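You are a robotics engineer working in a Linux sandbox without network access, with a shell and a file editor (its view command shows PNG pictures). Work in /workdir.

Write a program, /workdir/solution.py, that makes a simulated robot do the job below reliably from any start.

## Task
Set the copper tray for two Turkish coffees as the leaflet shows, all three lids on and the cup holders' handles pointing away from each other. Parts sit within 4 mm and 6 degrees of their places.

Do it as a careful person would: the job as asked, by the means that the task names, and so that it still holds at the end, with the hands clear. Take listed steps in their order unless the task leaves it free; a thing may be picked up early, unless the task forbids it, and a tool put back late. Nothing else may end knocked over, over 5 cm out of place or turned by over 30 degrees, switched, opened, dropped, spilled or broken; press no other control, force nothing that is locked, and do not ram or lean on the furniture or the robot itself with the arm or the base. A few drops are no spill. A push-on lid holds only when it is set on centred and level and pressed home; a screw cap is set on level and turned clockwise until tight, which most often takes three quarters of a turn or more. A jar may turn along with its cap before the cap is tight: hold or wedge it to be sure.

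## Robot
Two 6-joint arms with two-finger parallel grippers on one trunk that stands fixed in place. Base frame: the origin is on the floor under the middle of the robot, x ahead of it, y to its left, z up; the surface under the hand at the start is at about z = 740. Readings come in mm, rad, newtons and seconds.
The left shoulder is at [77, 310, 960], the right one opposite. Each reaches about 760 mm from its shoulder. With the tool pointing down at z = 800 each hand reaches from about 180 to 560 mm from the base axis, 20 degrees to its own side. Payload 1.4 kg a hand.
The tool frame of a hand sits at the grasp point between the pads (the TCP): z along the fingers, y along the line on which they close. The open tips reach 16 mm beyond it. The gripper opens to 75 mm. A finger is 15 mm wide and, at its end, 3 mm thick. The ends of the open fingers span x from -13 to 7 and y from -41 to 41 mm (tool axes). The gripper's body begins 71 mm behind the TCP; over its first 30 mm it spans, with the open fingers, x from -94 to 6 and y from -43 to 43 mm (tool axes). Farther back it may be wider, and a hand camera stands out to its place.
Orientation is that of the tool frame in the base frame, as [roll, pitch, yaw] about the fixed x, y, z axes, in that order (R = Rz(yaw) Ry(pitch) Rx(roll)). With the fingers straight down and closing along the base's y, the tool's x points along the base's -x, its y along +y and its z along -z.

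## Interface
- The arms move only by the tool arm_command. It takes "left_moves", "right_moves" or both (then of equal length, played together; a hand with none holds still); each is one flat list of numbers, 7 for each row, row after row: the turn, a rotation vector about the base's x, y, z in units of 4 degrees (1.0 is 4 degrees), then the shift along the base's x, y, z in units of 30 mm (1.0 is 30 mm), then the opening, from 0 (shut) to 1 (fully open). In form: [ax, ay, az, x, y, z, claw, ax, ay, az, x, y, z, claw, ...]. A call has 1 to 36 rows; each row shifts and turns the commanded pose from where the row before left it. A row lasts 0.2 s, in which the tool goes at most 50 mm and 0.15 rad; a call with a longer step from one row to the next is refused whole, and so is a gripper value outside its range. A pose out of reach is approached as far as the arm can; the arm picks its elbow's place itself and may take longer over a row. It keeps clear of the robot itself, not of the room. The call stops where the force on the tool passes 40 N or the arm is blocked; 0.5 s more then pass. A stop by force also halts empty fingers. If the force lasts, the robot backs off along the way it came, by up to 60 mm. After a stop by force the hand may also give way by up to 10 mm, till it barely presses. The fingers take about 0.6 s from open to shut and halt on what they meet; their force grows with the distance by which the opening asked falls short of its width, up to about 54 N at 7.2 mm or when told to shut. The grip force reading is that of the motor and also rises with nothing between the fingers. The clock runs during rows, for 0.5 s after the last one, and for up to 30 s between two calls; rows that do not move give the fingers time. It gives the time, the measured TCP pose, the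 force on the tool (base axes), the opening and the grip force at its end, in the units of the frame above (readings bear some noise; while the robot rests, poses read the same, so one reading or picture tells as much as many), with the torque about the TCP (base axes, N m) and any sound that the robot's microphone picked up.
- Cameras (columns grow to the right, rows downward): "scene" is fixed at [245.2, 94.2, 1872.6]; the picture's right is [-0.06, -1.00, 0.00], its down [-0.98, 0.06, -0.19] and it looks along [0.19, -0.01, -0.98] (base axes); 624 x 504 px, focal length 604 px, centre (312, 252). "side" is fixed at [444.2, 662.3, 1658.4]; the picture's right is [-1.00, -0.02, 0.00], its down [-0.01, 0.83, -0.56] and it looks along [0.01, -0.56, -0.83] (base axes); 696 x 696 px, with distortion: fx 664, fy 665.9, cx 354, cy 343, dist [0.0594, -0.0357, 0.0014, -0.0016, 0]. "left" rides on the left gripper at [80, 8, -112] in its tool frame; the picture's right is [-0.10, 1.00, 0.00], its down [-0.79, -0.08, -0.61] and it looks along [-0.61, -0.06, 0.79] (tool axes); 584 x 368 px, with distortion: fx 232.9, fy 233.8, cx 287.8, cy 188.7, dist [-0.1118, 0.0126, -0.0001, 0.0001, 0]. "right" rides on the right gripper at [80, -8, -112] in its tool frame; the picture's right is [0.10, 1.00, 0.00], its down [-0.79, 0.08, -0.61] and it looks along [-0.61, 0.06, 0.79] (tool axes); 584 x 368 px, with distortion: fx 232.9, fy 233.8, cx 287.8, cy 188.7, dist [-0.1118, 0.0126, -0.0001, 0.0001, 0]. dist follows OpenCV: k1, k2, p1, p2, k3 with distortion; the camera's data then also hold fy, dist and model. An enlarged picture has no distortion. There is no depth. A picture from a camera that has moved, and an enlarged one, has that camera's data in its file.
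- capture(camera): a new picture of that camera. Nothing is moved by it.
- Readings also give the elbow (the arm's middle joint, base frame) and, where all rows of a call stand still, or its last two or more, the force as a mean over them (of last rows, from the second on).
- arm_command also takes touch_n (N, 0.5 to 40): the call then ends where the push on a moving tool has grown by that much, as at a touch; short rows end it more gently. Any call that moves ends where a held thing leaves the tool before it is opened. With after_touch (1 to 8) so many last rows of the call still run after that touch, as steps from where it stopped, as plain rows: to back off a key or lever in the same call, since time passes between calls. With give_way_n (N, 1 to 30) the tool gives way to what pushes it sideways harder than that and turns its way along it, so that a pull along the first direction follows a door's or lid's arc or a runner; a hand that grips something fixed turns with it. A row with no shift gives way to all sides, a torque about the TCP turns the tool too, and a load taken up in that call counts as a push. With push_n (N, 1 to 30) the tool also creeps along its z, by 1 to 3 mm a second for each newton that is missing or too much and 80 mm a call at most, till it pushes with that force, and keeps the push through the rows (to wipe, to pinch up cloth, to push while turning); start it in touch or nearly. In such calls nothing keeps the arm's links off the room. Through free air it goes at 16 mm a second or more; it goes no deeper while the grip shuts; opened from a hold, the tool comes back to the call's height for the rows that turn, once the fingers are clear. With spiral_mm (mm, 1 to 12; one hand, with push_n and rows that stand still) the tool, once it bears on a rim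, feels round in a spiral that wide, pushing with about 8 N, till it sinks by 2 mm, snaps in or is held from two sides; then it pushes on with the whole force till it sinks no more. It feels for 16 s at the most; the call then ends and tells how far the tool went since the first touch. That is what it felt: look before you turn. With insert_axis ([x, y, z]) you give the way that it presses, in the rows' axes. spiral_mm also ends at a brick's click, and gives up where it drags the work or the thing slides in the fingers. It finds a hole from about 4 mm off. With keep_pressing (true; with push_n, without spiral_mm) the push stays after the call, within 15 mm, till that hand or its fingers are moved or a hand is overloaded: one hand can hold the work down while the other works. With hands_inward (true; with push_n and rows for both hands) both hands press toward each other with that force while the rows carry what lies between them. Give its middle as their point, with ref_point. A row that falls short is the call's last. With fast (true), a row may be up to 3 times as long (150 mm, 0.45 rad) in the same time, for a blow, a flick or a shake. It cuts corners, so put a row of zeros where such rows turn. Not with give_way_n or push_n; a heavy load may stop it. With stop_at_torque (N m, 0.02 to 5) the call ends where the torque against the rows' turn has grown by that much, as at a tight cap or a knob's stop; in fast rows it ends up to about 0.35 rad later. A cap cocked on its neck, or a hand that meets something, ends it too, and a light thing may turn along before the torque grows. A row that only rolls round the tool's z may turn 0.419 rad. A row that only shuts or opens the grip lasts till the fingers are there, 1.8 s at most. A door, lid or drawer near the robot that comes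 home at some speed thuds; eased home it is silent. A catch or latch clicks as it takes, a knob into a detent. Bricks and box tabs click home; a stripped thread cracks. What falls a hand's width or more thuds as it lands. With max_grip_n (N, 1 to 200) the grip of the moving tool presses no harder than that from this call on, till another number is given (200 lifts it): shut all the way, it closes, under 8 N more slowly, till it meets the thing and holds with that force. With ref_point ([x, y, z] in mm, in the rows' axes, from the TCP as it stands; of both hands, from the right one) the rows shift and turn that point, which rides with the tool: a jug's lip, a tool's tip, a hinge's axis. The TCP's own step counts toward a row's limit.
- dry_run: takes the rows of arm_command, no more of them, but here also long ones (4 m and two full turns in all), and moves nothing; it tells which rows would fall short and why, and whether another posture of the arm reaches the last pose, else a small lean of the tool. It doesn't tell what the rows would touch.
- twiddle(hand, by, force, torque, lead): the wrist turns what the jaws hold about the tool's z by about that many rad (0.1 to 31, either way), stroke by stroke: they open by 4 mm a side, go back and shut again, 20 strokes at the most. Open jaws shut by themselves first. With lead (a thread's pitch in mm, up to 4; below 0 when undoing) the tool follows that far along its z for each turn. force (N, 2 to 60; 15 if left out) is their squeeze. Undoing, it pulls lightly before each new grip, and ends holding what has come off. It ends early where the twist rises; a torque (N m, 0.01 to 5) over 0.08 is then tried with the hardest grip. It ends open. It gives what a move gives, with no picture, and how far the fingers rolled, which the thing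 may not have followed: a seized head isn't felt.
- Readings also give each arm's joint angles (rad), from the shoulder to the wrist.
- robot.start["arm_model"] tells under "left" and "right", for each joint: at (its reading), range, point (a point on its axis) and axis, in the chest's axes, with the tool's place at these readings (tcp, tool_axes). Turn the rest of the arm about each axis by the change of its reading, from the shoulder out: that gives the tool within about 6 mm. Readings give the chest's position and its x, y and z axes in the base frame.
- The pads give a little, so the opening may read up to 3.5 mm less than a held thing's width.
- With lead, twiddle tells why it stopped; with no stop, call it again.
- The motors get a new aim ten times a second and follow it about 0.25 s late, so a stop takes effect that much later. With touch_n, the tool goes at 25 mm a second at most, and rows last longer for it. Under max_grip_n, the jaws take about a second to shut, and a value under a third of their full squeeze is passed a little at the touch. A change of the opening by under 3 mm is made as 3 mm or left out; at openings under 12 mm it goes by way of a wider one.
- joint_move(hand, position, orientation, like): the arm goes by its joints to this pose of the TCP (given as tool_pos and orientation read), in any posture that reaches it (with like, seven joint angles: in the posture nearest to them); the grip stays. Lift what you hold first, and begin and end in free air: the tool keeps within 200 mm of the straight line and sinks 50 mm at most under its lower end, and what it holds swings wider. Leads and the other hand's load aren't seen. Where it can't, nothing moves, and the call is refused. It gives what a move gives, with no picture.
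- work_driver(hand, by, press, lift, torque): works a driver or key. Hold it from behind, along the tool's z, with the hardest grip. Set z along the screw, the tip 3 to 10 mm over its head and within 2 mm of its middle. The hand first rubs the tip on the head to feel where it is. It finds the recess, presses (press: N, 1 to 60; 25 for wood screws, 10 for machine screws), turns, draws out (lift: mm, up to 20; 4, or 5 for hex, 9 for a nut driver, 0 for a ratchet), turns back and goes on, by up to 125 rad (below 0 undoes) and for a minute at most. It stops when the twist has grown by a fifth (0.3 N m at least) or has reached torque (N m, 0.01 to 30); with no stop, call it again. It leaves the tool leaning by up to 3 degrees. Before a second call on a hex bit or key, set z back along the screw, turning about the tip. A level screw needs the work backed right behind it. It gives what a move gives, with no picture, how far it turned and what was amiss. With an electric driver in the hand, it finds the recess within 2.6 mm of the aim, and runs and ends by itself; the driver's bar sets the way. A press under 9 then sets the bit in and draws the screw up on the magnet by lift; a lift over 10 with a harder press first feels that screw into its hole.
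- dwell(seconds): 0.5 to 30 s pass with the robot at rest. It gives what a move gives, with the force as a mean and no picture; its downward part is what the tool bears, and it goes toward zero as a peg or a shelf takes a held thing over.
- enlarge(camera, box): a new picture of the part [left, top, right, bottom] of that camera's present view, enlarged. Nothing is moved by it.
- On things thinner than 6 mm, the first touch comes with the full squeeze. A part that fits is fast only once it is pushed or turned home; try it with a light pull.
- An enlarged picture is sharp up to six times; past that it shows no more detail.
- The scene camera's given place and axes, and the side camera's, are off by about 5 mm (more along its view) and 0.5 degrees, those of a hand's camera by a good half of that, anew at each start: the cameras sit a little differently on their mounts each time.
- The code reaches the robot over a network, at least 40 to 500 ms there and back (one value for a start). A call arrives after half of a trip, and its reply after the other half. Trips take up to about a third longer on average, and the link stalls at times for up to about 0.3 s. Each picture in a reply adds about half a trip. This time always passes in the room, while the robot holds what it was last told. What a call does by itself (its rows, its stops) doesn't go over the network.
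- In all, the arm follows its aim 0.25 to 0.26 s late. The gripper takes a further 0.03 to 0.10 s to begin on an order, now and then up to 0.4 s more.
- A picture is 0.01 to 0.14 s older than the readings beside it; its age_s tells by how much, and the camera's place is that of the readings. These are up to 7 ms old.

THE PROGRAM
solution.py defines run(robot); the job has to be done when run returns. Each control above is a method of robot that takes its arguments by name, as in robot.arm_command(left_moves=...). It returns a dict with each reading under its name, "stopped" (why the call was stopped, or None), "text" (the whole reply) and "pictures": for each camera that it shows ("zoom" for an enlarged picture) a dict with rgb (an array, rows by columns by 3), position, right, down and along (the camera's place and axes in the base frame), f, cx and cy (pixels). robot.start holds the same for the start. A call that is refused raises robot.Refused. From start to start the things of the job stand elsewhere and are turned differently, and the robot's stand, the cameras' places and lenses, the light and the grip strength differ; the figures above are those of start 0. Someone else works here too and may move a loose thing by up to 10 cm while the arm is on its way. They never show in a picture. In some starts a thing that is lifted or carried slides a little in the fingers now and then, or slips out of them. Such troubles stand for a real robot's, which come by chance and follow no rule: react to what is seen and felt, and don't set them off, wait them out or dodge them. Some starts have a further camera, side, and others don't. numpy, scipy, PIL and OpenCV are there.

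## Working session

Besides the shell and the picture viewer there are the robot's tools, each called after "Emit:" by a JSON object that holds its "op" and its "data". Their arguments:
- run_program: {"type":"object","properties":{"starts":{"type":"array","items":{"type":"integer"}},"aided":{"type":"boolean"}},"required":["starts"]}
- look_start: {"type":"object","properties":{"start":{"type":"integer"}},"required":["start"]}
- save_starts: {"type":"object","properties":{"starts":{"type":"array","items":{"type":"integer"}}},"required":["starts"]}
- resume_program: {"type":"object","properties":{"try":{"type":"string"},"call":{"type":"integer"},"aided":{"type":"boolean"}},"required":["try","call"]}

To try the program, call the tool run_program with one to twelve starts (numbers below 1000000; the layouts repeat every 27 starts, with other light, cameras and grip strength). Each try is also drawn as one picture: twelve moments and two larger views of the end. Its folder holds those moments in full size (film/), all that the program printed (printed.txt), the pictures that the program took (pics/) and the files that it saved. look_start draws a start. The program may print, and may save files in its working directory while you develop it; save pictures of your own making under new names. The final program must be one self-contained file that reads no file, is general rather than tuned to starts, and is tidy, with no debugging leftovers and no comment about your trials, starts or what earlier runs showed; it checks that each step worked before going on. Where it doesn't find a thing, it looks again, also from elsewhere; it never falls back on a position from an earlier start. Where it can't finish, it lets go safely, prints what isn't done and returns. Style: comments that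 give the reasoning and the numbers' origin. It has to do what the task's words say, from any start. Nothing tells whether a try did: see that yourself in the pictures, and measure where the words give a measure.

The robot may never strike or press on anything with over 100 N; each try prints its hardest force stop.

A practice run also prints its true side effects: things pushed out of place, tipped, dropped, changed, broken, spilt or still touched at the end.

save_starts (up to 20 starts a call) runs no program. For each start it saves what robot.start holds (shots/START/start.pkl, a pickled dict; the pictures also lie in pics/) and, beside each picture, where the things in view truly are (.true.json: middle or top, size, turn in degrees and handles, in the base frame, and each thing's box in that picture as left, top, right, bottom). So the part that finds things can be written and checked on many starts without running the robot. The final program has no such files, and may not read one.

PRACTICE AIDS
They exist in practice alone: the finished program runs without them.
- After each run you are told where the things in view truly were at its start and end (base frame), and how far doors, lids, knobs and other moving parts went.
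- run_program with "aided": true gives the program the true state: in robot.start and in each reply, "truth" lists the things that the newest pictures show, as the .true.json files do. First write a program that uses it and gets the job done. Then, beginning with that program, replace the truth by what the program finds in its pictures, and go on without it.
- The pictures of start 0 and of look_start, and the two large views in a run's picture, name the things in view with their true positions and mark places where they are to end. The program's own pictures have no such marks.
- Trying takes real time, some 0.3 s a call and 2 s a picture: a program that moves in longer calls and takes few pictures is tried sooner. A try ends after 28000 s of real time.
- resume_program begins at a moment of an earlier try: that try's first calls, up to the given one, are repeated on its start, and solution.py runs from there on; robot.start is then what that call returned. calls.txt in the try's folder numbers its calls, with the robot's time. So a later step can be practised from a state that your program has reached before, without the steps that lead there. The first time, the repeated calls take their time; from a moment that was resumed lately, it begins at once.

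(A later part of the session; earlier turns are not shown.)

View /workdir/pics/a.png

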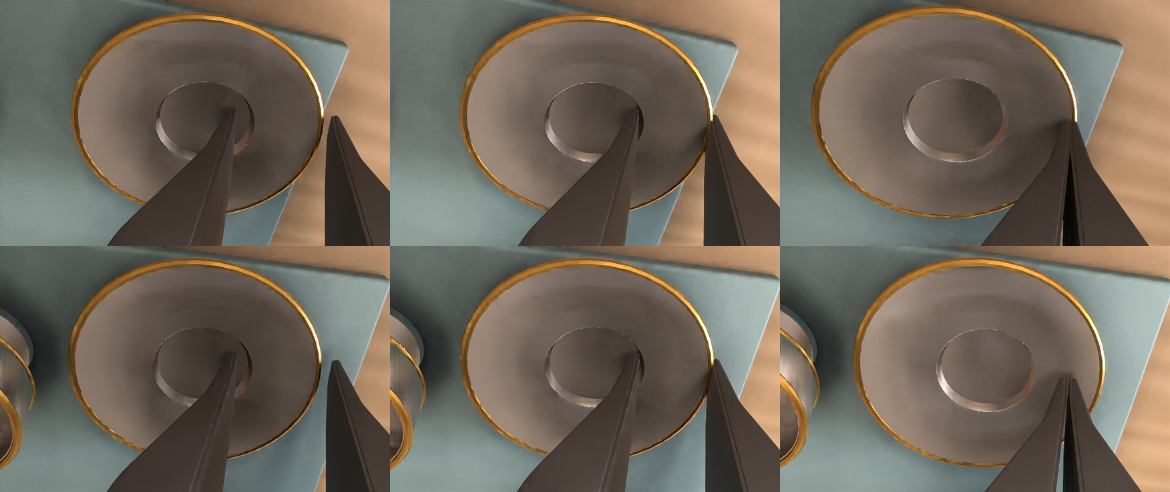

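```bash
cd /workdir && cat parts/p0_head.py parts/p1_shapes.py
```

```text
"""Sets the copper tray for two Turkish coffees, in the order of the leaflet.

Every part is a body of revolution with gold rims or a gold knob, so it is found by
laying the edges of its known shape onto the pictures.  The scene camera gives a map
of the table.  The hand's camera then sees the part, the fingers and the seat in one
picture, which takes the arm's own errors out of each grasp and each setting down.
Lengths are in mm, angles in rad unless a name or a comment says degrees.
"""
import math
from functools import cached_property

import cv2
import numpy as np
from scipy.linalg import block_diag
from scipy.spatial.transform import Rotation

TABLE = 740.0            # height of the table top, from the robot's data sheet
BOARD = 8.0              # thickness of the two boards that the parts wait on
UP = np.array([0.0, 0.0, 1.0])


# ------------------------------------------------------------------ small geometry

def unit(v):
    v = np.asarray(v, float)
    return v / np.maximum(np.linalg.norm(v, axis=-1, keepdims=True), 1e-12)


def turn(vector):
    """Rotation matrix of a rotation vector."""
    return cv2.Rodrigues(np.asarray(vector, float))[0]


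def turn_of(matrix):
    """Rotation vector of a rotation matrix."""
    return Rotation.from_matrix(matrix).as_rotvec()


def about_z(angle):
    c, s = math.cos(angle), math.sin(angle)
    return np.array([[c, -s, 0.0], [s, c, 0.0], [0.0, 0.0, 1.0]])


def swing(a, b):
    """The least rotation that takes the unit vector a to b."""
    axis = np.cross(a, b)
    sine = np.linalg.norm(axis)
    if sine < 1e-9:
        axis = np.cross(a, [1.0, 0.0, 0.0] if abs(a[0]) < 0.9 else [0.0, 1.0, 0.0])
    return turn(unit(axis) * math.atan2(sine, np.dot(a, b)))


def degrees_between(a, b):
    return math.degrees(math.acos(np.clip(np.dot(a, b), -1.0, 1.0)))


def wrap(angle):
    return (angle + math.pi) % (2 * math.pi) - math.pi


def direction(azimuth, from_up):
    s = math.sin(from_up)
    return np.array([s * math.cos(azimuth), s * math.sin(azimuth), math.cos(from_up)])


class Pose:
    """A frame: origin p and axes R (as columns)."""

    def __init__(self, p=(0.0, 0.0, 0.0), R=np.eye(3)):
        self.p, self.R = np.array(p, float), np.array(R, float)

    def __mul__(self, other):
        return Pose(self.p + self.R @ other.p, self.R @ other.R)

    def inverse(self):
        return Pose(-self.R.T @ self.p, self.R.T)

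    def out(self, points):
        """Points of this frame, in the outer frame."""
        return np.asarray(points, float) @ self.R.T + self.p

    def into(self, points):
        """Points of the outer frame, in this frame."""
        return (np.asarray(points, float) - self.p) @ self.R

    def shifted(self, shift):
        return Pose(self.p + shift, self.R)

    def turned(self, R, pivot):
        return Pose(pivot + R @ (self.p - pivot), R @ self.R)

    @property
    def axis(self):
        return self.R[:, 2]

    @property
    def yaw(self):
        return math.atan2(self.R[1, 0], self.R[0, 0])


# ------------------------------------------------------------------ the parts' shapes
# All sizes were measured in enlarged pictures.  A part's frame has its origin in the
# middle of its foot and z along its axis; a holder's handle lies along +x.

PLAIN, WIRE, GOLD_EDGE = 0, 1, 2     # an edge of any colour, a gold tube, a knob's outline


def circle(radius, z, step, middle=(0.0, 0.0)):
    """Points, tangents and outward normals round a level circle."""
    n = max(10, int(2 * math.pi * radius / step))
    a = (np.arange(n) + 0.5) * 2 * math.pi / n
    out = np.c_[np.cos(a), np.sin(a), np.zeros(n)]
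    return out * radius + [*middle, z], np.c_[-out[:, 1], out[:, 0], np.zeros(n)], out


def along_line(corners, step):
    """Evenly spaced points and tangents along a polygon line."""
    corners = np.asarray(corners, float)
    s = np.r_[0, np.cumsum(np.linalg.norm(np.diff(corners, axis=0), axis=1))]
    n = max(1, int(round(s[-1] / step)))
    at = (np.arange(n) + 0.5) * s[-1] / n
    k = np.searchsorted(s, at) - 1
    tangents = unit(corners[k + 1] - corners[k])
    return corners[k] + tangents * (at - s[k])[:, None], tangents


def edge_rows(points, tangents, normals, kind, width):
    """Edge samples as rows: point, tangent, outward normal, kind, half width."""
    n = len(points)
    return np.c_[points, tangents, normals, np.full(n, kind), np.full(n, width)]


class Shape:
    """A body of revolution.

    outline: (r, z) from the middle of the foot outward and up;  hollow: (r, z) of the
    inside, from the rim down;  wires: (r, z, tube radius) of gold rings;  creases:
    (r, z) of other circles that show;  knob: height from which the outline is gold.
    """

    def __init__(self, name, outline, hollow=(), wires=(), creases=(), knob=None,
                 handle=None, clear=False):
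        self.name, self.wires, self.creases = name, wires, creases
        self.knob, self.handle, self.clear = knob, handle, clear
        self.outline = np.array(outline, float)
        self.radius = max([self.outline[:, 0].max()] + [r + t for r, _, t in wires])
        self.height = max([self.outline[:, 1].max()] + [z + t for _, z, t in wires])
        self.foot = self.outline[1, 0]
        self.middle = np.array([0.0, 0.0, self.height / 2])
        self.bound = math.hypot(self.radius, self.height / 2)
        # Signed distance to the material over (r, z), in cells of a quarter mm.
        cut = np.array(list(outline) + list(hollow), float)
        solid = np.zeros((4 * 200, 4 * 120), np.uint8)
        cv2.fillPoly(solid, [np.round((cut + [0, 60]) * 4).astype(np.int32)], 1)
        for r, z, t in wires:
            cv2.circle(solid, (round(r * 4), round((z + 60) * 4)), round(t * 4), 1, -1)
        self.field = (cv2.distanceTransform(1 - solid, cv2.DIST_L2, 5)
                      - cv2.distanceTransform(solid, cv2.DIST_L2, 5)) / 4
        # It can rest on each long side of its convex hull: the tilts of its axis then.
        hull = cv2.convexHull(np.float32(np.vstack([self.outline, self.outline * [-1, 1]])))[:, 0]
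        sides = np.roll(hull, -1, axis=0) - hull
        self.rests = [math.atan2(abs(dz), dr) for (dr, dz), corner in zip(sides, hull)
                      if dz >= 0 and 0 < np.dot(self.middle[1:] - corner, [dr, dz]) < dr * dr + dz * dz]

    def drop(self, R):
        """How far the lowest point lies under the origin when the part has the axes R."""
        return float(np.max(self.outline @ [math.hypot(R[0, 2], R[1, 2]), -R[2, 2]]))

    def resting(self, xy, height, azimuth=0.0, tilt=0.0):
        """The pose with the middle over xy, the lowest point at that height, and the axis
        tilted toward the azimuth."""
        R = about_z(azimuth) @ turn([0, tilt, 0])
        return Pose([*(np.asarray(xy)[:2] - (R @ self.middle)[:2]), height + self.drop(R)], R)

    def hull_points(self):
        """Points all round the outside, for the test of what a held part would touch."""
        return np.vstack([circle(r, z, 12.0)[0] for r, z in along_line(self.outline, 10.0)[0]]
                         + [circle(*self.outline[self.outline[:, 0].argmax()], 8.0)[0], circle(self.foot, 0, 8.0)[0]]
                         + ([self.handle] if self.handle else []))

    def distance(self, points, with_handle=True):
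        """Distance of points (own frame) from the body, negative inside it."""
        r = np.hypot(points[..., 0], points[..., 1])
        rows = np.clip((points[..., 2] + 60) * 4 + 0.5, 0, 799).astype(np.intp)
        d = self.field[rows, np.minimum(r * 4 + 0.5, 479).astype(np.intp)]
        if self.handle and with_handle:          # the handle counts as a disc, 19 mm across
            disc = np.maximum(np.hypot(points[..., 0] - 35.5, points[..., 2] - 31.5) - 7.5, 0)
            d = np.minimum(d, np.hypot(disc, points[..., 1]) - HANDLE_TUBE)
        return d

    def hides(self, points, eye):
        """Which of the points (own frame) the body hides from the eye."""
        hidden = np.zeros(len(points), bool)
        rays = unit(eye - points)
        nearest = np.sum((self.middle - points) * rays, axis=1)
        miss = np.linalg.norm(points + rays * nearest[:, None] - self.middle, axis=1)
        near = (miss < self.bound) & (nearest > -self.bound)
        if near.any() and not self.clear:
            s = nearest[near, None] + np.arange(-self.bound, self.bound, 1.0)
            d = self.distance(points[near, None] + rays[near, None] * s[..., None], with_handle=False)
            hidden[near] = ((d < -0.6) & (s > 1.0)).any(axis=1)
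        return hidden

    def edges(self, eye, step, with_handle=True):
        """The edges as seen from the eye (own frame), hidden ones included."""
        rows = [edge_rows(*circle(r, z, step), WIRE, t) for r, z, t in self.wires]
        rows += [edge_rows(*circle(r, z, step), PLAIN, 0) for r, z in self.creases]
        if self.handle is not None and with_handle:
            points, tangents = along_line(self.handle, step / 2)
            rows.append(edge_rows(points, tangents, 0 * points, WIRE, HANDLE_TUBE))
        line = self.outline
        runs = unit(np.diff(line, axis=0))
        normals = np.c_[runs[:, 1], -runs[:, 0]]
        far, azimuth = max(math.hypot(eye[0], eye[1]), 1e-6), math.atan2(eye[1], eye[0])
        for k, (nr, nz) in enumerate(normals):
            gold = self.knob is not None and line[k, 1] >= self.knob
            kind, spacing = (GOLD_EDGE, step / 2.5) if gold else (PLAIN, step)
            # A cone shows its outline along the two lines where the rays graze it.
            if abs(nr) > 1e-3 and np.linalg.norm(line[k + 1] - line[k]) > 0.4 * spacing:
                r, z = along_line(line[k:k + 2], spacing)[0].T
                cosine = (r - nz * (eye[2] - z) / nr) / far
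                seen = np.abs(cosine) < 1
                off = np.arccos(cosine[seen])
                a = azimuth + np.r_[off, -off]
                out = np.c_[np.cos(a), np.sin(a), 0 * a]
                r, z = np.tile(r[seen], 2)[:, None], np.tile(z[seen], 2)[:, None]
                rows.append(edge_rows(out * r + UP * z, out * runs[k, 0] + UP * runs[k, 1],
                                      out * nr + UP * nz, kind, 0))
            # A convex corner shows where only one of its two faces looks at the eye.
            if k and runs[k - 1, 0] * runs[k, 1] - runs[k - 1, 1] * runs[k, 0] > 0:
                points, tangents, out = circle(*line[k], spacing)
                below, above = out * normals[k - 1, 0] + UP * normals[k - 1, 1], out * nr + UP * nz
                a = np.sum(below * (eye - points), axis=1)[:, None]
                b = np.sum(above * (eye - points), axis=1)[:, None]
                seen = (a * b < 0)[:, 0]
                rows.append(edge_rows(points[seen], tangents[seen],
                                      unit(below * np.abs(b) + above * np.abs(a))[seen], kind, 0))
        return np.vstack(rows)


HANDLE_TUBE = 2.0
HANDLE = [(x, 0, z) for x, z in [(27.8, 38.0), (37.4, 39.1), (40.3, 38.1), (42.7, 35.2),
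                                 (43.1, 29.4), (40.9, 25.5), (37.9, 24.4), (26.8, 23.7)]]


def with_knob(dome, top):
    """A lid's outline: both domes carry the same knob, 19.5 mm high on its neck."""
    return dome + [(2.5, top - 19.5), (2.5, top - 15.7), (5.6, top - 13.2), (5.75, top - 6.6), (0, top)]


SAUCER = Shape('saucer', [(0, 0), (25, 0), (24.5, 4.5), (44.4, 13)],
               hollow=[(44.4, 14.5), (19, 7.7), (18, 3.5), (0, 3.5)],
               wires=[(44.6, 14.5, 1.0)], creases=[(18.95, 7.7)])
HOLDER = Shape('holder', [(0, 0), (16.6, 0), (16.9, 3.5), (7.5, 10), (7, 13.5), (24.3, 22.5), (25.7, 41)],
               hollow=[(24.2, 41), (22, 22.5), (14, 17), (0, 17)],
               wires=[(26.0, 41.85, 1.0), (24.05, 23.0, 0.6)], creases=[(16.85, 3.55)], handle=HANDLE)
CUP = Shape('cup', [(0, 0), (12.9, 0), (18, 5.7), (20.6, 11.5), (22.3, 19.5), (23.9, 34), (25.1, 44)],
            hollow=[(22.6, 44), (20, 21), (11, 4), (0, 4)], wires=[(24.3, 44.5, 1.0)])
GLASS = Shape('glass', [(0, 0), (18.6, 0), (22.7, 71)], hollow=[(20.5, 71), (17, 7), (0, 7)],
              wires=[(21.8, 72.0, 1.0), (22.2, 60.4, 0.5)], clear=True)
BOWL = Shape('bowl', [(0, 0), (21.6, 0), (22, 2.5), (6.8, 8.4), (7, 16.4), (27.7, 26.9), (29.4, 43)],
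             hollow=[(27, 43), (25, 28), (0, 28)], wires=[(28.85, 43.8, 1.0)])
CUP_LID = Shape('cup lid', with_knob([(0, 0), (22.4, 0), (22.4, 4), (25.4, 4), (25.8, 5.3), (24.2, 12.9),
                                      (21.8, 15.3), (11, 21)], 45), knob=25)
BOWL_LID = Shape('bowl lid', with_knob([(0, 0), (26.8, 0), (26.8, 4), (30.1, 4), (30.5, 5.2), (28.7, 16.2),
                                        (27.2, 19.3), (16.9, 27.1)], 56), knob=36)


class TrayShape:
    """The tray: x along its length, +y toward the glasses, origin on the table."""

    name, clear = 'tray', True
    half, corner, height, floor = np.array([150.0, 102.0]), 34.5, 14.0, 3.5
    middle = np.array([0.0, 0.0, 5.0])
    bound = 175.0
    # Middle and radius of the raised gold rings that take the feet.
    rings = {'bowl': (0.0, 35.5, 25.15),
             'glass-': (-82.0, 57.5, 22.15), 'glass+': (82.0, 57.5, 22.15),
             'saucer-': (-88.0, -38.5, 28.15), 'saucer+': (88.0, -38.5, 28.15)}
    ring_z, ring_tube = 5.0, 1.5

    def edges(self, eye, step, with_handle=True):
        rows = [edge_rows(*circle(r, self.ring_z, step, (x, y)), WIRE, self.ring_tube)
                for x, y, r in self.rings.values()]
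        # The rolled rim is a tube of 2 mm radius; only its outer side is a sure edge.
        line = []
        for k, signs in enumerate([(1, 1), (-1, 1), (-1, -1), (1, -1), (1, 1)]):
            for a in (k + np.linspace(0, 1, 7)[:1 if k == 4 else 7]) * math.pi / 2:
                xy = signs * (self.half - self.corner) + (self.corner - 2) * np.array([math.cos(a), math.sin(a)])
                line.append([*xy, self.height - 2])
        points, tangents = along_line(line, 3 * step)
        outward = np.cross(tangents, UP)
        free = np.sum(outward * unit(eye - points), axis=1) < 0.15       # no wall shows below it
        return np.vstack(rows + [edge_rows(points, tangents, outward, PLAIN, 2.0)[free]])

    def hides(self, points, eye):
        return np.zeros(len(points), bool)

    def distance(self, points):
        """Distance from the floor, or from the rim, which is 8 mm wide with its slope."""
        d = np.abs(points[..., :2]) - (self.half - self.corner)
        outside = np.linalg.norm(np.maximum(d, 0), axis=-1) + np.minimum(d.max(axis=-1), 0) - self.corner
        floor = np.where(outside < 0, points[..., 2] - self.floor, np.inf)
        return np.minimum(floor, np.hypot(np.maximum(np.abs(outside + 4) - 4, 0),
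                                          np.maximum(points[..., 2] - self.height, 0)))


TRAY = TrayShape()


class HandShape:
    """The gripper in its tool frame, as its own and the other hand's camera show it.  A finger
    is a wedge: straight at x = 7, with a flat pad 12.5 mm wide at the tip."""

    name, tip = 'hand', 14.2
    heights = [-71, -55, -50, -40, -27, -13.5, tip]
    far_side = [-94, -94, -85, -60, -38, -27.2, -6]
    thickness = [26, 25, 23, 18.5, 13, 7.1, 2.3]

    def __init__(self, gap):
        self.gap = gap

    def edges(self, eye, step, with_handle=True):
        """The outline of the open fingers: the pad's tip and far side, and the finger's back."""
        rows = []
        for line, normal in (([(-37.4, 0, -27), (-6, 0, self.tip), (6.5, 0, self.tip)], (0, -1, 0)),
                             ([(6.9, 2.3, 13.5), (6.9, 7.1, -13.5), (6.9, 19, -42)], (0, 1, 0)),
                             ([(6.5, 0, self.tip), (6.5, 2, self.tip)], (0, 0, 1))):
            for mirror in ([1, 1, 1], [1, -1, 1]):
                points, tangents = along_line((np.array(line) + [0, self.gap / 2, 0]) * mirror,
                                              step / 4 if normal[2] else step)
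                rows.append(edge_rows(points, tangents, 0 * points + np.multiply(normal, mirror), PLAIN, 0))
        return np.vstack(rows)

    def hides(self, points, eye):
        rays = points - eye
        first = (8 - eye[0]) / np.minimum(rays[:, 0], -1e-6)
        last = np.minimum.reduce([np.ones(len(rays)), (self.tip + 1 - eye[2]) / np.maximum(rays[:, 2], 1e-6),
                                  (-95 - eye[0]) / np.minimum(rays[:, 0], -1e-6)])
        s = first[:, None] + (last - first)[:, None] * np.linspace(0, 1, 30)
        x, y, z = np.moveaxis(eye + rays[:, None] * s[..., None], 2, 0)
        y = np.abs(y) - self.gap / 2
        finger = ((y > -0.8) & (y < np.interp(z, self.heights, self.thickness) + 1.5)
                  & (x > np.interp(z, self.heights, self.far_side) - 1.5))
        return (first < last) & (finger | ((z < -58) & (y < 30))).any(axis=1)

    def balls(self, camera):
        """Rows of x, y, z, radius that cover the hand.  Away from the tips the radii hold a
        margin, since an error of the hand's tilt counts more there."""
        rows = []
        for z in (self.tip + 1, 8, 0, -9, -19, -30, -42, -55, -70):
            far, thick = np.interp(z, self.heights, self.far_side), np.interp(z, self.heights, self.thickness)
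            margin = max(0.0, -z / 14)
            for x in np.linspace(far, 7, 2 + int((7 - far) / (9 + 2 * margin))):
                rows += [(x, sign * (self.gap / 2 + y), z, margin) for sign in (1, -1) for y in (0, thick)]
        rows += [(x, y, -86, 21) for x in (-79, -56, -32, -9) for y in (-29, 0, 29)]
        rows += [(-44, 0, z, 48) for z in (-125, -166)]
        rows += [(*(camera * [k, 1, 1] + [4, 0, -4]), 14 if k < 1 else 25) for k in (0.25, 0.5, 0.75, 1)]
        return np.array(rows, float)


class Thing:
    """A shape at a pose."""

    def __init__(self, shape, pose):
        self.shape, self.pose = shape, pose
        self.score = self.gold = self.seen = 0       # how well it showed in the last fit
        self.flat = False                            # known to stand level on a known height

    @property
    def middle(self):
        return self.pose.out(self.shape.middle)

    @property
    def tilt(self):
        return degrees_between(self.pose.axis, UP)

    def hides(self, points, eye):
        return self.shape.hides(self.pose.into(points), self.pose.into(eye))

    def edges(self, eye, step, screens=(), with_handle=True, handle_only=False):
        """The edges that the eye sees, in the base frame; screens may hide some."""
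        rows = self.shape.edges(self.pose.into(eye), step, with_handle)
        if handle_only:
            rows = rows[rows[:, 10] == HANDLE_TUBE]
        rows[:, 0:3] = self.pose.out(rows[:, 0:3])
        rows[:, 3:6] = rows[:, 3:6] @ self.pose.R.T
        rows[:, 6:9] = rows[:, 6:9] @ self.pose.R.T
        rows = rows[np.abs(np.sum(rows[:, 3:6] * unit(eye - rows[:, :3]), axis=1)) < 0.97]
        for screen in [s for s in screens if s is not self] + [self] * isinstance(self.shape, Shape):
            lifted = rows[:, :3] + 0.3 * rows[:, 6:9] + unit(eye - rows[:, :3]) * rows[:, 10:11] / 2
            rows = rows[~screen.hides(lifted, eye)]
        return rows
```

```bash
cd /workdir && cat parts/p2_vision.py parts/p3_kin.py
```

```text
# ------------------------------------------------------------------ pictures and fitting

def channels(rgb):
    """Brightness, two hues and goldness.  They are logarithms, so that shade and a
    colour cast shift them evenly and leave the steps at edges as they are."""
    r, g, b = cv2.split(np.log(rgb.astype(np.float32) + 12))
    gold = g - b - 0.5 * np.abs(r - g - 0.2)      # gold has r - g near 0.2, copper near 0.55
    return cv2.merge([(r + g + b) / 3, 1.5 * (r - g), 1.5 * (g - b), gold])


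class View:
    """A picture with its camera; the pose's axes are right, down and along."""

    def __init__(self, picture, pose=None):
        axes = np.array([picture['right'], picture['down'], picture['along']]).T
        self.pose = pose or Pose(picture['position'], Rotation.from_matrix(axes).as_matrix())
        self.f = np.array([picture['f'], picture.get('fy', picture['f'])])
        self.centre = np.array([picture['cx'], picture['cy']])
        self.dist = picture.get('dist')
        self.rgb = picture['rgb']
        self.size = np.array(self.rgb.shape[1::-1])
        self.pyramid = [self.rgb]

    @cached_property
    def data(self):
        return cv2.GaussianBlur(channels(self.rgb), (0, 0), 0.7)

    def project(self, points):
        """Pixel coordinates (from the picture's corner) and depths of points."""
        q = self.pose.into(np.atleast_2d(points))
        depth = np.maximum(q[:, 2], 1e-3)
        xy = np.clip(q[:, :2] / depth[:, None], -3, 3)
        if self.dist is not None:
            k1, k2, p1, p2, k3 = self.dist
            x, y = xy.T
            r2 = x * x + y * y
            k = 1 + r2 * (k1 + r2 * (k2 + r2 * k3))
            xy = np.c_[x * k + 2 * p1 * x * y + p2 * (r2 + 2 * x * x),
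                       y * k + p1 * (r2 + 2 * y * y) + 2 * p2 * x * y]
        return xy * self.f + self.centre, depth

    def shows(self, points, border=0.0):
        uv, depth = self.project(points)
        return (depth > 20) & np.all((uv > border) & (uv < self.size - border), axis=1)

    def sample(self, image, uv):
        uv = (uv - 0.5).astype(np.float32)
        return cv2.remap(image, uv[..., 0], uv[..., 1], cv2.INTER_LINEAR, borderMode=cv2.BORDER_REPLICATE)

    def across(self, rows):
        """For edge samples: pixels, the picture's normals there, and pixels per mm."""
        uv = self.project(rows[:, :3])[0]
        side = unit(np.cross(rows[:, 3:6], rows[:, :3] - self.pose.p))
        side *= np.where(np.sum(side * rows[:, 6:9], axis=1) < 0, -1, 1)[:, None]
        run = unit(self.project(rows[:, :3] + 0.1 * rows[:, 3:6])[0] - uv)
        normal = np.c_[run[:, 1], -run[:, 0]]
        scale = np.sum((self.project(rows[:, :3] + 0.1 * side)[0] - uv) * normal, axis=1) / 0.1
        return uv, normal * np.sign(scale)[:, None], np.maximum(np.abs(scale), 1e-3), side

    def measure(self, rows, reach):
        """Looks across each edge sample, reach mm to either side.  Gives the direction of
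        the look, the offsets (mm) and strengths (0 to 1) of the best three edges found,
        and the size of a pixel."""
        uv, normal, scale, side = self.across(rows)
        kind, width = rows[:, 9], rows[:, 10] * scale
        half = int(2 * (reach * np.median(scale) + width.max()) + 8)
        t = np.arange(-half, half + 1) * 0.5
        uv = uv + normal * (width * (kind == PLAIN))[:, None]
        line = uv[:, None] + normal[:, None] * t[:, None]
        run = 1.5 * np.c_[-normal[:, 1], normal[:, 0]][:, None]
        data = sum(self.sample(self.data, line + k * run) for k in (-1, 0, 1)) / 3
        slope = np.zeros_like(data)
        slope[:, 2:-2] = data[:, 4:] - data[:, :-4]
        plain = np.linalg.norm(slope[..., :3], axis=2)
        gold = np.ascontiguousarray(slope[..., 3])
        # A wire is a rise of goldness and a fall, its own width apart.
        column, row = np.meshgrid(np.arange(len(t)) + 0.5, np.arange(len(rows)) + 0.5)
        apart = 2 * np.hypot(width, 1.0)[:, None] - 0.3
        rise = np.maximum(self.sample(gold, np.dstack([column - apart, row])), 0)
        fall = np.maximum(-self.sample(gold, np.dstack([column + apart, row])), 0)
        response = np.where(kind[:, None] == WIRE, np.sqrt(rise * fall),
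                            np.where(kind[:, None] == PLAIN, plain, np.maximum(-gold, 0)))
        left, mid, right = response[:, :-2], response[:, 1:-1], response[:, 2:]
        offset = (t[1:-1] + 0.25 * (right - left) / np.maximum(2 * mid - left - right, 1e-6)) / scale[:, None]
        peak = (mid > left) & (mid >= right) & (np.abs(offset) < reach)
        strength = np.where(peak, mid * mid / (mid * mid + 0.08 ** 2), 0)    # grain stays under 0.04
        best = np.argsort(-strength * (1 - 0.4 * np.minimum(np.abs(offset) / reach, 1)), axis=1)[:, :3]
        return (side, np.take_along_axis(np.where(peak, offset, 0), best, 1),
                np.take_along_axis(strength, best, 1), 1 / scale)

    def ray_to(self, uv, height):
        """Where the ray through a pixel (of a picture without distortion) is at that height."""
        ray = self.pose.R @ [*((uv - self.centre) / self.f), 1.0]
        return self.pose.p + ray * (height - self.pose.p[2]) / min(ray[2], -0.05)

    def facing(self, point, half, scale, along=None):
        """What a camera in the same place would show that looks straight at the point (or along
        the given way), half mm to each side of it at scale pixels per mm."""
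        along = unit(point - self.pose.p) if along is None else along
        right = unit(np.cross(self.pose.R[:, 1], along))
        down = np.cross(along, right)
        n = int(half * scale)
        x, y = np.meshgrid(*[(np.arange(2 * n) + 0.5 - n) / scale] * 2)
        points = point + x.reshape(-1, 1) * right + y.reshape(-1, 1) * down
        off_x, off_y, distance = np.array([right, down, along]) @ (point - self.pose.p)
        halvings = int(np.clip(math.log2(self.f[0] / distance / scale) + 0.3, 0, 3))
        while len(self.pyramid) <= halvings:
            self.pyramid.append(cv2.resize(self.pyramid[-1], None, fx=0.5, fy=0.5, interpolation=cv2.INTER_AREA))
        uv = self.project(points)[0].reshape(2 * n, 2 * n, 2) / 2 ** halvings
        return View(dict(position=self.pose.p, right=right, down=down, along=along, f=distance * scale,
                         cx=n - off_x * scale, cy=n - off_y * scale, rgb=self.sample(self.pyramid[halvings], uv)))


def enlarged(robot, camera, view, point, half):
    """A new picture that shows half mm above and below the point, enlarged six times at most."""
    (uv,), (depth,) = view.project(point)
    size = view.size * np.clip(2 * half * view.f[0] / depth / view.size[1], 1 / 6, 0.9)
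    corner = np.clip(uv - size / 2, 0, view.size - size)
    box = [int(round(edge)) for edge in (*corner, *(corner + size))]
    return View(robot.enlarge(camera=camera, box=box)['pictures']['zoom'], view.pose)


def stitched(tiles):
    """One picture from enlarged parts of a camera's view."""
    f = tiles[0]['f']
    boxes = [np.array([-t['cx'], -t['cy'], t['rgb'].shape[1] - t['cx'], t['rgb'].shape[0] - t['cy']]) * f / t['f']
             for t in tiles]
    corner = np.min(boxes, axis=0)[:2]
    width, height = np.round(np.max(boxes, axis=0)[2:] - corner).astype(int)
    rgb = np.zeros((height, width, 3), np.uint8)
    for tile, box in zip(tiles, boxes):
        k = f / tile['f']
        rgb = cv2.warpAffine(tile['rgb'], np.c_[k * np.eye(2), box[:2] - corner + (k - 1) / 2], (width, height),
                             rgb, cv2.INTER_NEAREST, cv2.BORDER_TRANSPARENT)
    return dict(tiles[0], rgb=rgb, cx=-corner[0], cy=-corner[1])


def spread_of(level, up, tilt, yaw):
    """A covariance from mm level and up and from degrees of tilt and of yaw."""
    return np.diag(np.r_[level, level, up, np.radians([tilt, tilt, yaw])] ** 2)


class Freedom:
    """Things or views that may move as one in a fit, and how far that is likely: the
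    covariance of their shift and of their turn about the pivot."""

    def __init__(self, members, pivot, covariance):
        self.members, self.pivot = members, np.array(pivot, float)
        self.covariance = self.left_over = covariance        # before the fit and after it
        self.moved = np.zeros(6)

    def apply(self, twist):
        R = turn(twist[3:])
        for member in self.members:
            member.pose = member.pose.turned(R, self.pivot).shifted(twist[:3])
        self.pivot = self.pivot + twist[:3]
        self.moved += twist


def loose(thing, level=10.0, up=10.0, tilt=15.0, yaw=15.0):
    return Freedom([thing], thing.middle, spread_of(level, up, tilt, yaw))


def fit(views, things, freedoms, reaches, screens=(), step=3.0, with_handle=True):
    """Moves the freedoms till the things' edges lie on those of the pictures.  Each round
    looks less far.  Sets each thing's score: the share of its edges that were found."""
    screens = list(screens)
    prior = block_diag(*[np.linalg.inv(f.covariance) for f in freedoms])
    for reach in reaches:
        parts = []
        for index, thing in enumerate(things):
            rows = thing.edges(views[0].pose.p, step, screens, with_handle)
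            for view in views:                      # the sharpest view comes first
                shown = view.shows(rows[:, :3], 5) if len(rows) else np.zeros(0, bool)
                seen, rows = rows[shown], rows[~shown]
                if len(seen) == 0:
                    continue
                side, offset, strength, pixel = view.measure(seen, reach)
                jacobian = np.hstack([((thing in f.members) - (view in f.members))
                                      * np.c_[side, np.cross(seen[:, :3] - f.pivot, side)] for f in freedoms])
                parts.append((jacobian, offset, strength, pixel, seen[:, 9], np.full(len(seen), index)))
        for thing in things:
            thing.score = thing.gold = thing.seen = 0
        if not parts:
            return
        jacobian, offset, strength, pixel, kind, owner = map(np.concatenate, zip(*parts))
        # An edge is good to half a pixel; the shapes to 0.15 mm at wires, 0.4 mm elsewhere.
        noise = np.hypot(0.5 * pixel, np.where(kind == PLAIN, 0.4, 0.15))
        moved = np.concatenate([f.moved for f in freedoms])
        twist = np.zeros(len(prior))
        for share in (0.6, 0.45, 0.3, 0.2, 0.12):
            sigma = np.hypot(share * reach, noise)[:, None]
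            miss = offset - (jacobian @ twist)[:, None]
            weight = strength * np.exp(-0.5 * (miss / sigma) ** 2)
            weight /= weight.sum(axis=1, keepdims=True) + 0.15
            # Neighbouring samples share their errors: about six of them count as one.
            weight /= 6 * (noise[:, None] ** 2 + 0.25 * (sigma ** 2 - noise[:, None] ** 2))
            normal = jacobian.T @ (jacobian * weight.sum(axis=1)[:, None]) + prior
            twist = np.linalg.solve(normal, jacobian.T @ (weight * offset).sum(axis=1) - prior @ moved)
        for k, freedom in enumerate(freedoms):
            freedom.apply(twist[6 * k:6 * k + 6])
    miss = offset - (jacobian @ twist)[:, None]
    found = (strength * np.exp(-0.125 * (miss / noise[:, None]) ** 2)).max(axis=1)
    for index, thing in enumerate(things):
        own, gold = owner == index, (owner == index) & (kind != PLAIN)
        thing.seen = int(own.sum())
        thing.score = float(found[own].sum() / (own.sum() + 3))
        thing.gold = float(found[gold].sum() / (gold.sum() + 1))
    left_over = np.linalg.inv(normal)
    for k, freedom in enumerate(freedoms):
        freedom.left_over = left_over[6 * k:6 * k + 6, 6 * k:6 * k + 6]


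class Finder:
    """Finds where in a view a set of edges fits, by adding up shifted maps of edges in
    each direction.  It is meant for views with about one pixel per mm."""

    def __init__(self, view):
        self.view, self.maps = view, {}

    def map(self, kind, sector):
        if (kind, sector) not in self.maps:
            data = self.view.data
            n = np.array([math.cos(sector * math.pi / 8), math.sin(sector * math.pi / 8)])

            def at(image, shift):
                return cv2.warpAffine(image, np.c_[np.eye(2), -shift], image.shape[1::-1],
                                      borderMode=cv2.BORDER_REPLICATE)
            gold, run = np.ascontiguousarray(data[..., 3]), np.array([-n[1], n[0]])
            if kind == WIRE:
                value = gold - np.maximum(at(gold, 2.5 * n), at(gold, -2.5 * n))
                value -= 0.7 * np.maximum(gold - np.maximum(at(gold, 2.5 * run), at(gold, -2.5 * run)), 0)
            elif kind == GOLD_EDGE:
                value = 0.7 * (at(gold, -1.2 * n) - at(gold, 1.2 * n) - np.abs(at(gold, run) - at(gold, -run)))
            else:
                value = (np.linalg.norm((at(data, n) - at(data, -n))[..., :3], axis=2)
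                         - np.linalg.norm((at(data, run) - at(data, -run))[..., :3], axis=2))
            value = np.maximum(value, 0) ** 2
            value = cv2.dilate(value / (value + 0.08 ** 2), np.ones((3, 3), np.uint8))
            value = cv2.GaussianBlur(value, (0, 0), 0.9)
            # Where edges are everywhere, as in print, one more of them tells little.
            self.maps[kind, sector] = value - 0.7 * cv2.blur(value, (21, 21))
        return self.maps[kind, sector]

    def scores(self, rows, border, roll=0.0):
        """How well the edges fit when the picture's middle is moved to each pixel that is at
        least border away from its sides; they may be rolled about that middle."""
        uv, normal, scale, _ = self.view.across(rows)
        kinds = rows[:, 9].astype(int)
        uv = uv + normal * (rows[:, 10] * scale * (kinds == PLAIN))[:, None] - self.view.size / 2
        corners = np.round(uv @ about_z(roll)[:2, :2].T).astype(int) + border
        angles = np.arctan2(normal[:, 1], normal[:, 0]) + roll
        sectors = np.round(angles * 8 / math.pi).astype(int) % np.where(kinds == GOLD_EDGE, 16, 8)
        inside = np.all((corners >= 0) & (corners <= 2 * border), axis=1)
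        w, h = self.view.size - 2 * border
        total = np.zeros((h, w), np.float32)
        for (x, y), kind, sector in zip(corners[inside].tolist(), kinds[inside].tolist(), sectors[inside].tolist()):
            total += self.map(kind, sector)[y:y + h, x:x + w]
        return total / (inside.sum() + 4)

    def best(self, rows, border, count=1, roll=0.0):
        """The best places for the edges: their scores, and their shifts in pixels."""
        scores, found = self.scores(rows, border, roll), []
        for _ in range(count):
            _, value, _, (x, y) = cv2.minMaxLoc(scores)
            found.append((value, np.array([x, y]) + border - self.view.size / 2))
            cv2.circle(scores, (x, y), 12, -1.0, -1)
        return found


# ------------------------------------------------------------------ the arms' geometry
# Link lengths and ranges are those of robot.start["arm_model"].  The third of the seven
# joint readings is always zero and is left out.  side is +1 for the left arm, -1 for the right.

LOW = np.array([-2.583, -1.536, 0.035, -1.536, 0.035, -2.059])
HIGH = np.array([3.019, 2.059, 3.054, 1.536, 3.107, 2.059])
DOWN = np.diag([-1.0, 1.0, -1.0])                 # the tool's axes with the fingers straight down
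FLANGE = np.array([-44.0, 0.0, -166.3])           # from the last wrist joint to the TCP
UPPER_ARM, FOREARM, WRIST = 264.0, np.array([245.0, 0.0, 60.0]), 74.0


def lean(azimuth, tilt):
    """Tool axes with the fingers tilted from straight down toward the azimuth."""
    return about_z(azimuth) @ turn([0, -tilt, 0]) @ DOWN


def shoulder(side):
    return np.array([60.0, 300.0 * side, 960.0])


def chain(q, side):
    """The tool's pose, and a point on each joint's axis with the axis's direction."""
    R = about_z(-side * q[0])
    points = [shoulder(side), shoulder(side) + 20 * R[:, 0]]
    axes = [-side * UP] + [R[:, 1]] * 3
    for angle, link in ((q[1], UPPER_ARM * UP), (q[2] - math.pi / 2, FOREARM), (q[3] - math.pi / 2, -WRIST * UP)):
        R = R @ turn([0, angle, 0])
        points.append(points[-1] + R @ link)
    axes.append(side * R[:, 0])
    R = R @ turn([side * (q[4] - math.pi / 2), 0, 0]) @ about_z(side * q[5])
    return (Pose(points[-1] + R @ FLANGE, R @ DOWN),
            np.array(points + points[-1:]), np.array(axes + [side * R[:, 2]]))


def joints_for(p, R, side, offsets=np.zeros(6)):
    """Joint readings for tool poses (any leading dimensions), and their slack: how far the
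    nearest joint is from its stop, in rad; below zero where the pose is out of reach."""
    F = R @ DOWN
    d = p - F @ FLANGE - shoulder(side)
    bearing = np.arctan2(d[..., 1], d[..., 0])
    c, s = np.cos(bearing)[..., None], np.sin(bearing)[..., None]
    ahead, across = c * F[..., 0, :] + s * F[..., 1, :], c * F[..., 1, :] - s * F[..., 0, :]
    pitch = np.arctan2(ahead[..., 2], F[..., 2, 2])
    x = np.hypot(d[..., 0], d[..., 1]) - 20 + WRIST * np.sin(pitch)
    z = d[..., 2] + WRIST * np.cos(pitch)
    fore = np.linalg.norm(FOREARM)
    cosine = (x * x + z * z - UPPER_ARM ** 2 - fore ** 2) / (2 * UPPER_ARM * fore)
    bend = np.arccos(np.clip(cosine, -1, 1))
    q1 = np.arctan2(x, z) - np.arctan2(fore * np.sin(bend), UPPER_ARM + fore * np.cos(bend))
    q2 = bend + math.atan2(FOREARM[2], FOREARM[0])
    q = np.stack([-side * bearing, q1, q2, pitch + math.pi - q1 - q2,
                  math.pi / 2 - side * np.arcsin(np.clip(across[..., 2], -1, 1)),
                  side * np.arctan2(across[..., 0], across[..., 1])], axis=-1) - offsets
    # The stretched elbow counts as a stop, too: 0.3 rad before it the wrist has 6 mm to go.
    stretch = np.where(cosine > 1, 1 - cosine, bend) - max(offsets[2], 0) - 0.3
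    return q, np.minimum(np.minimum(q - LOW, HIGH - q).min(axis=-1), stretch)
```

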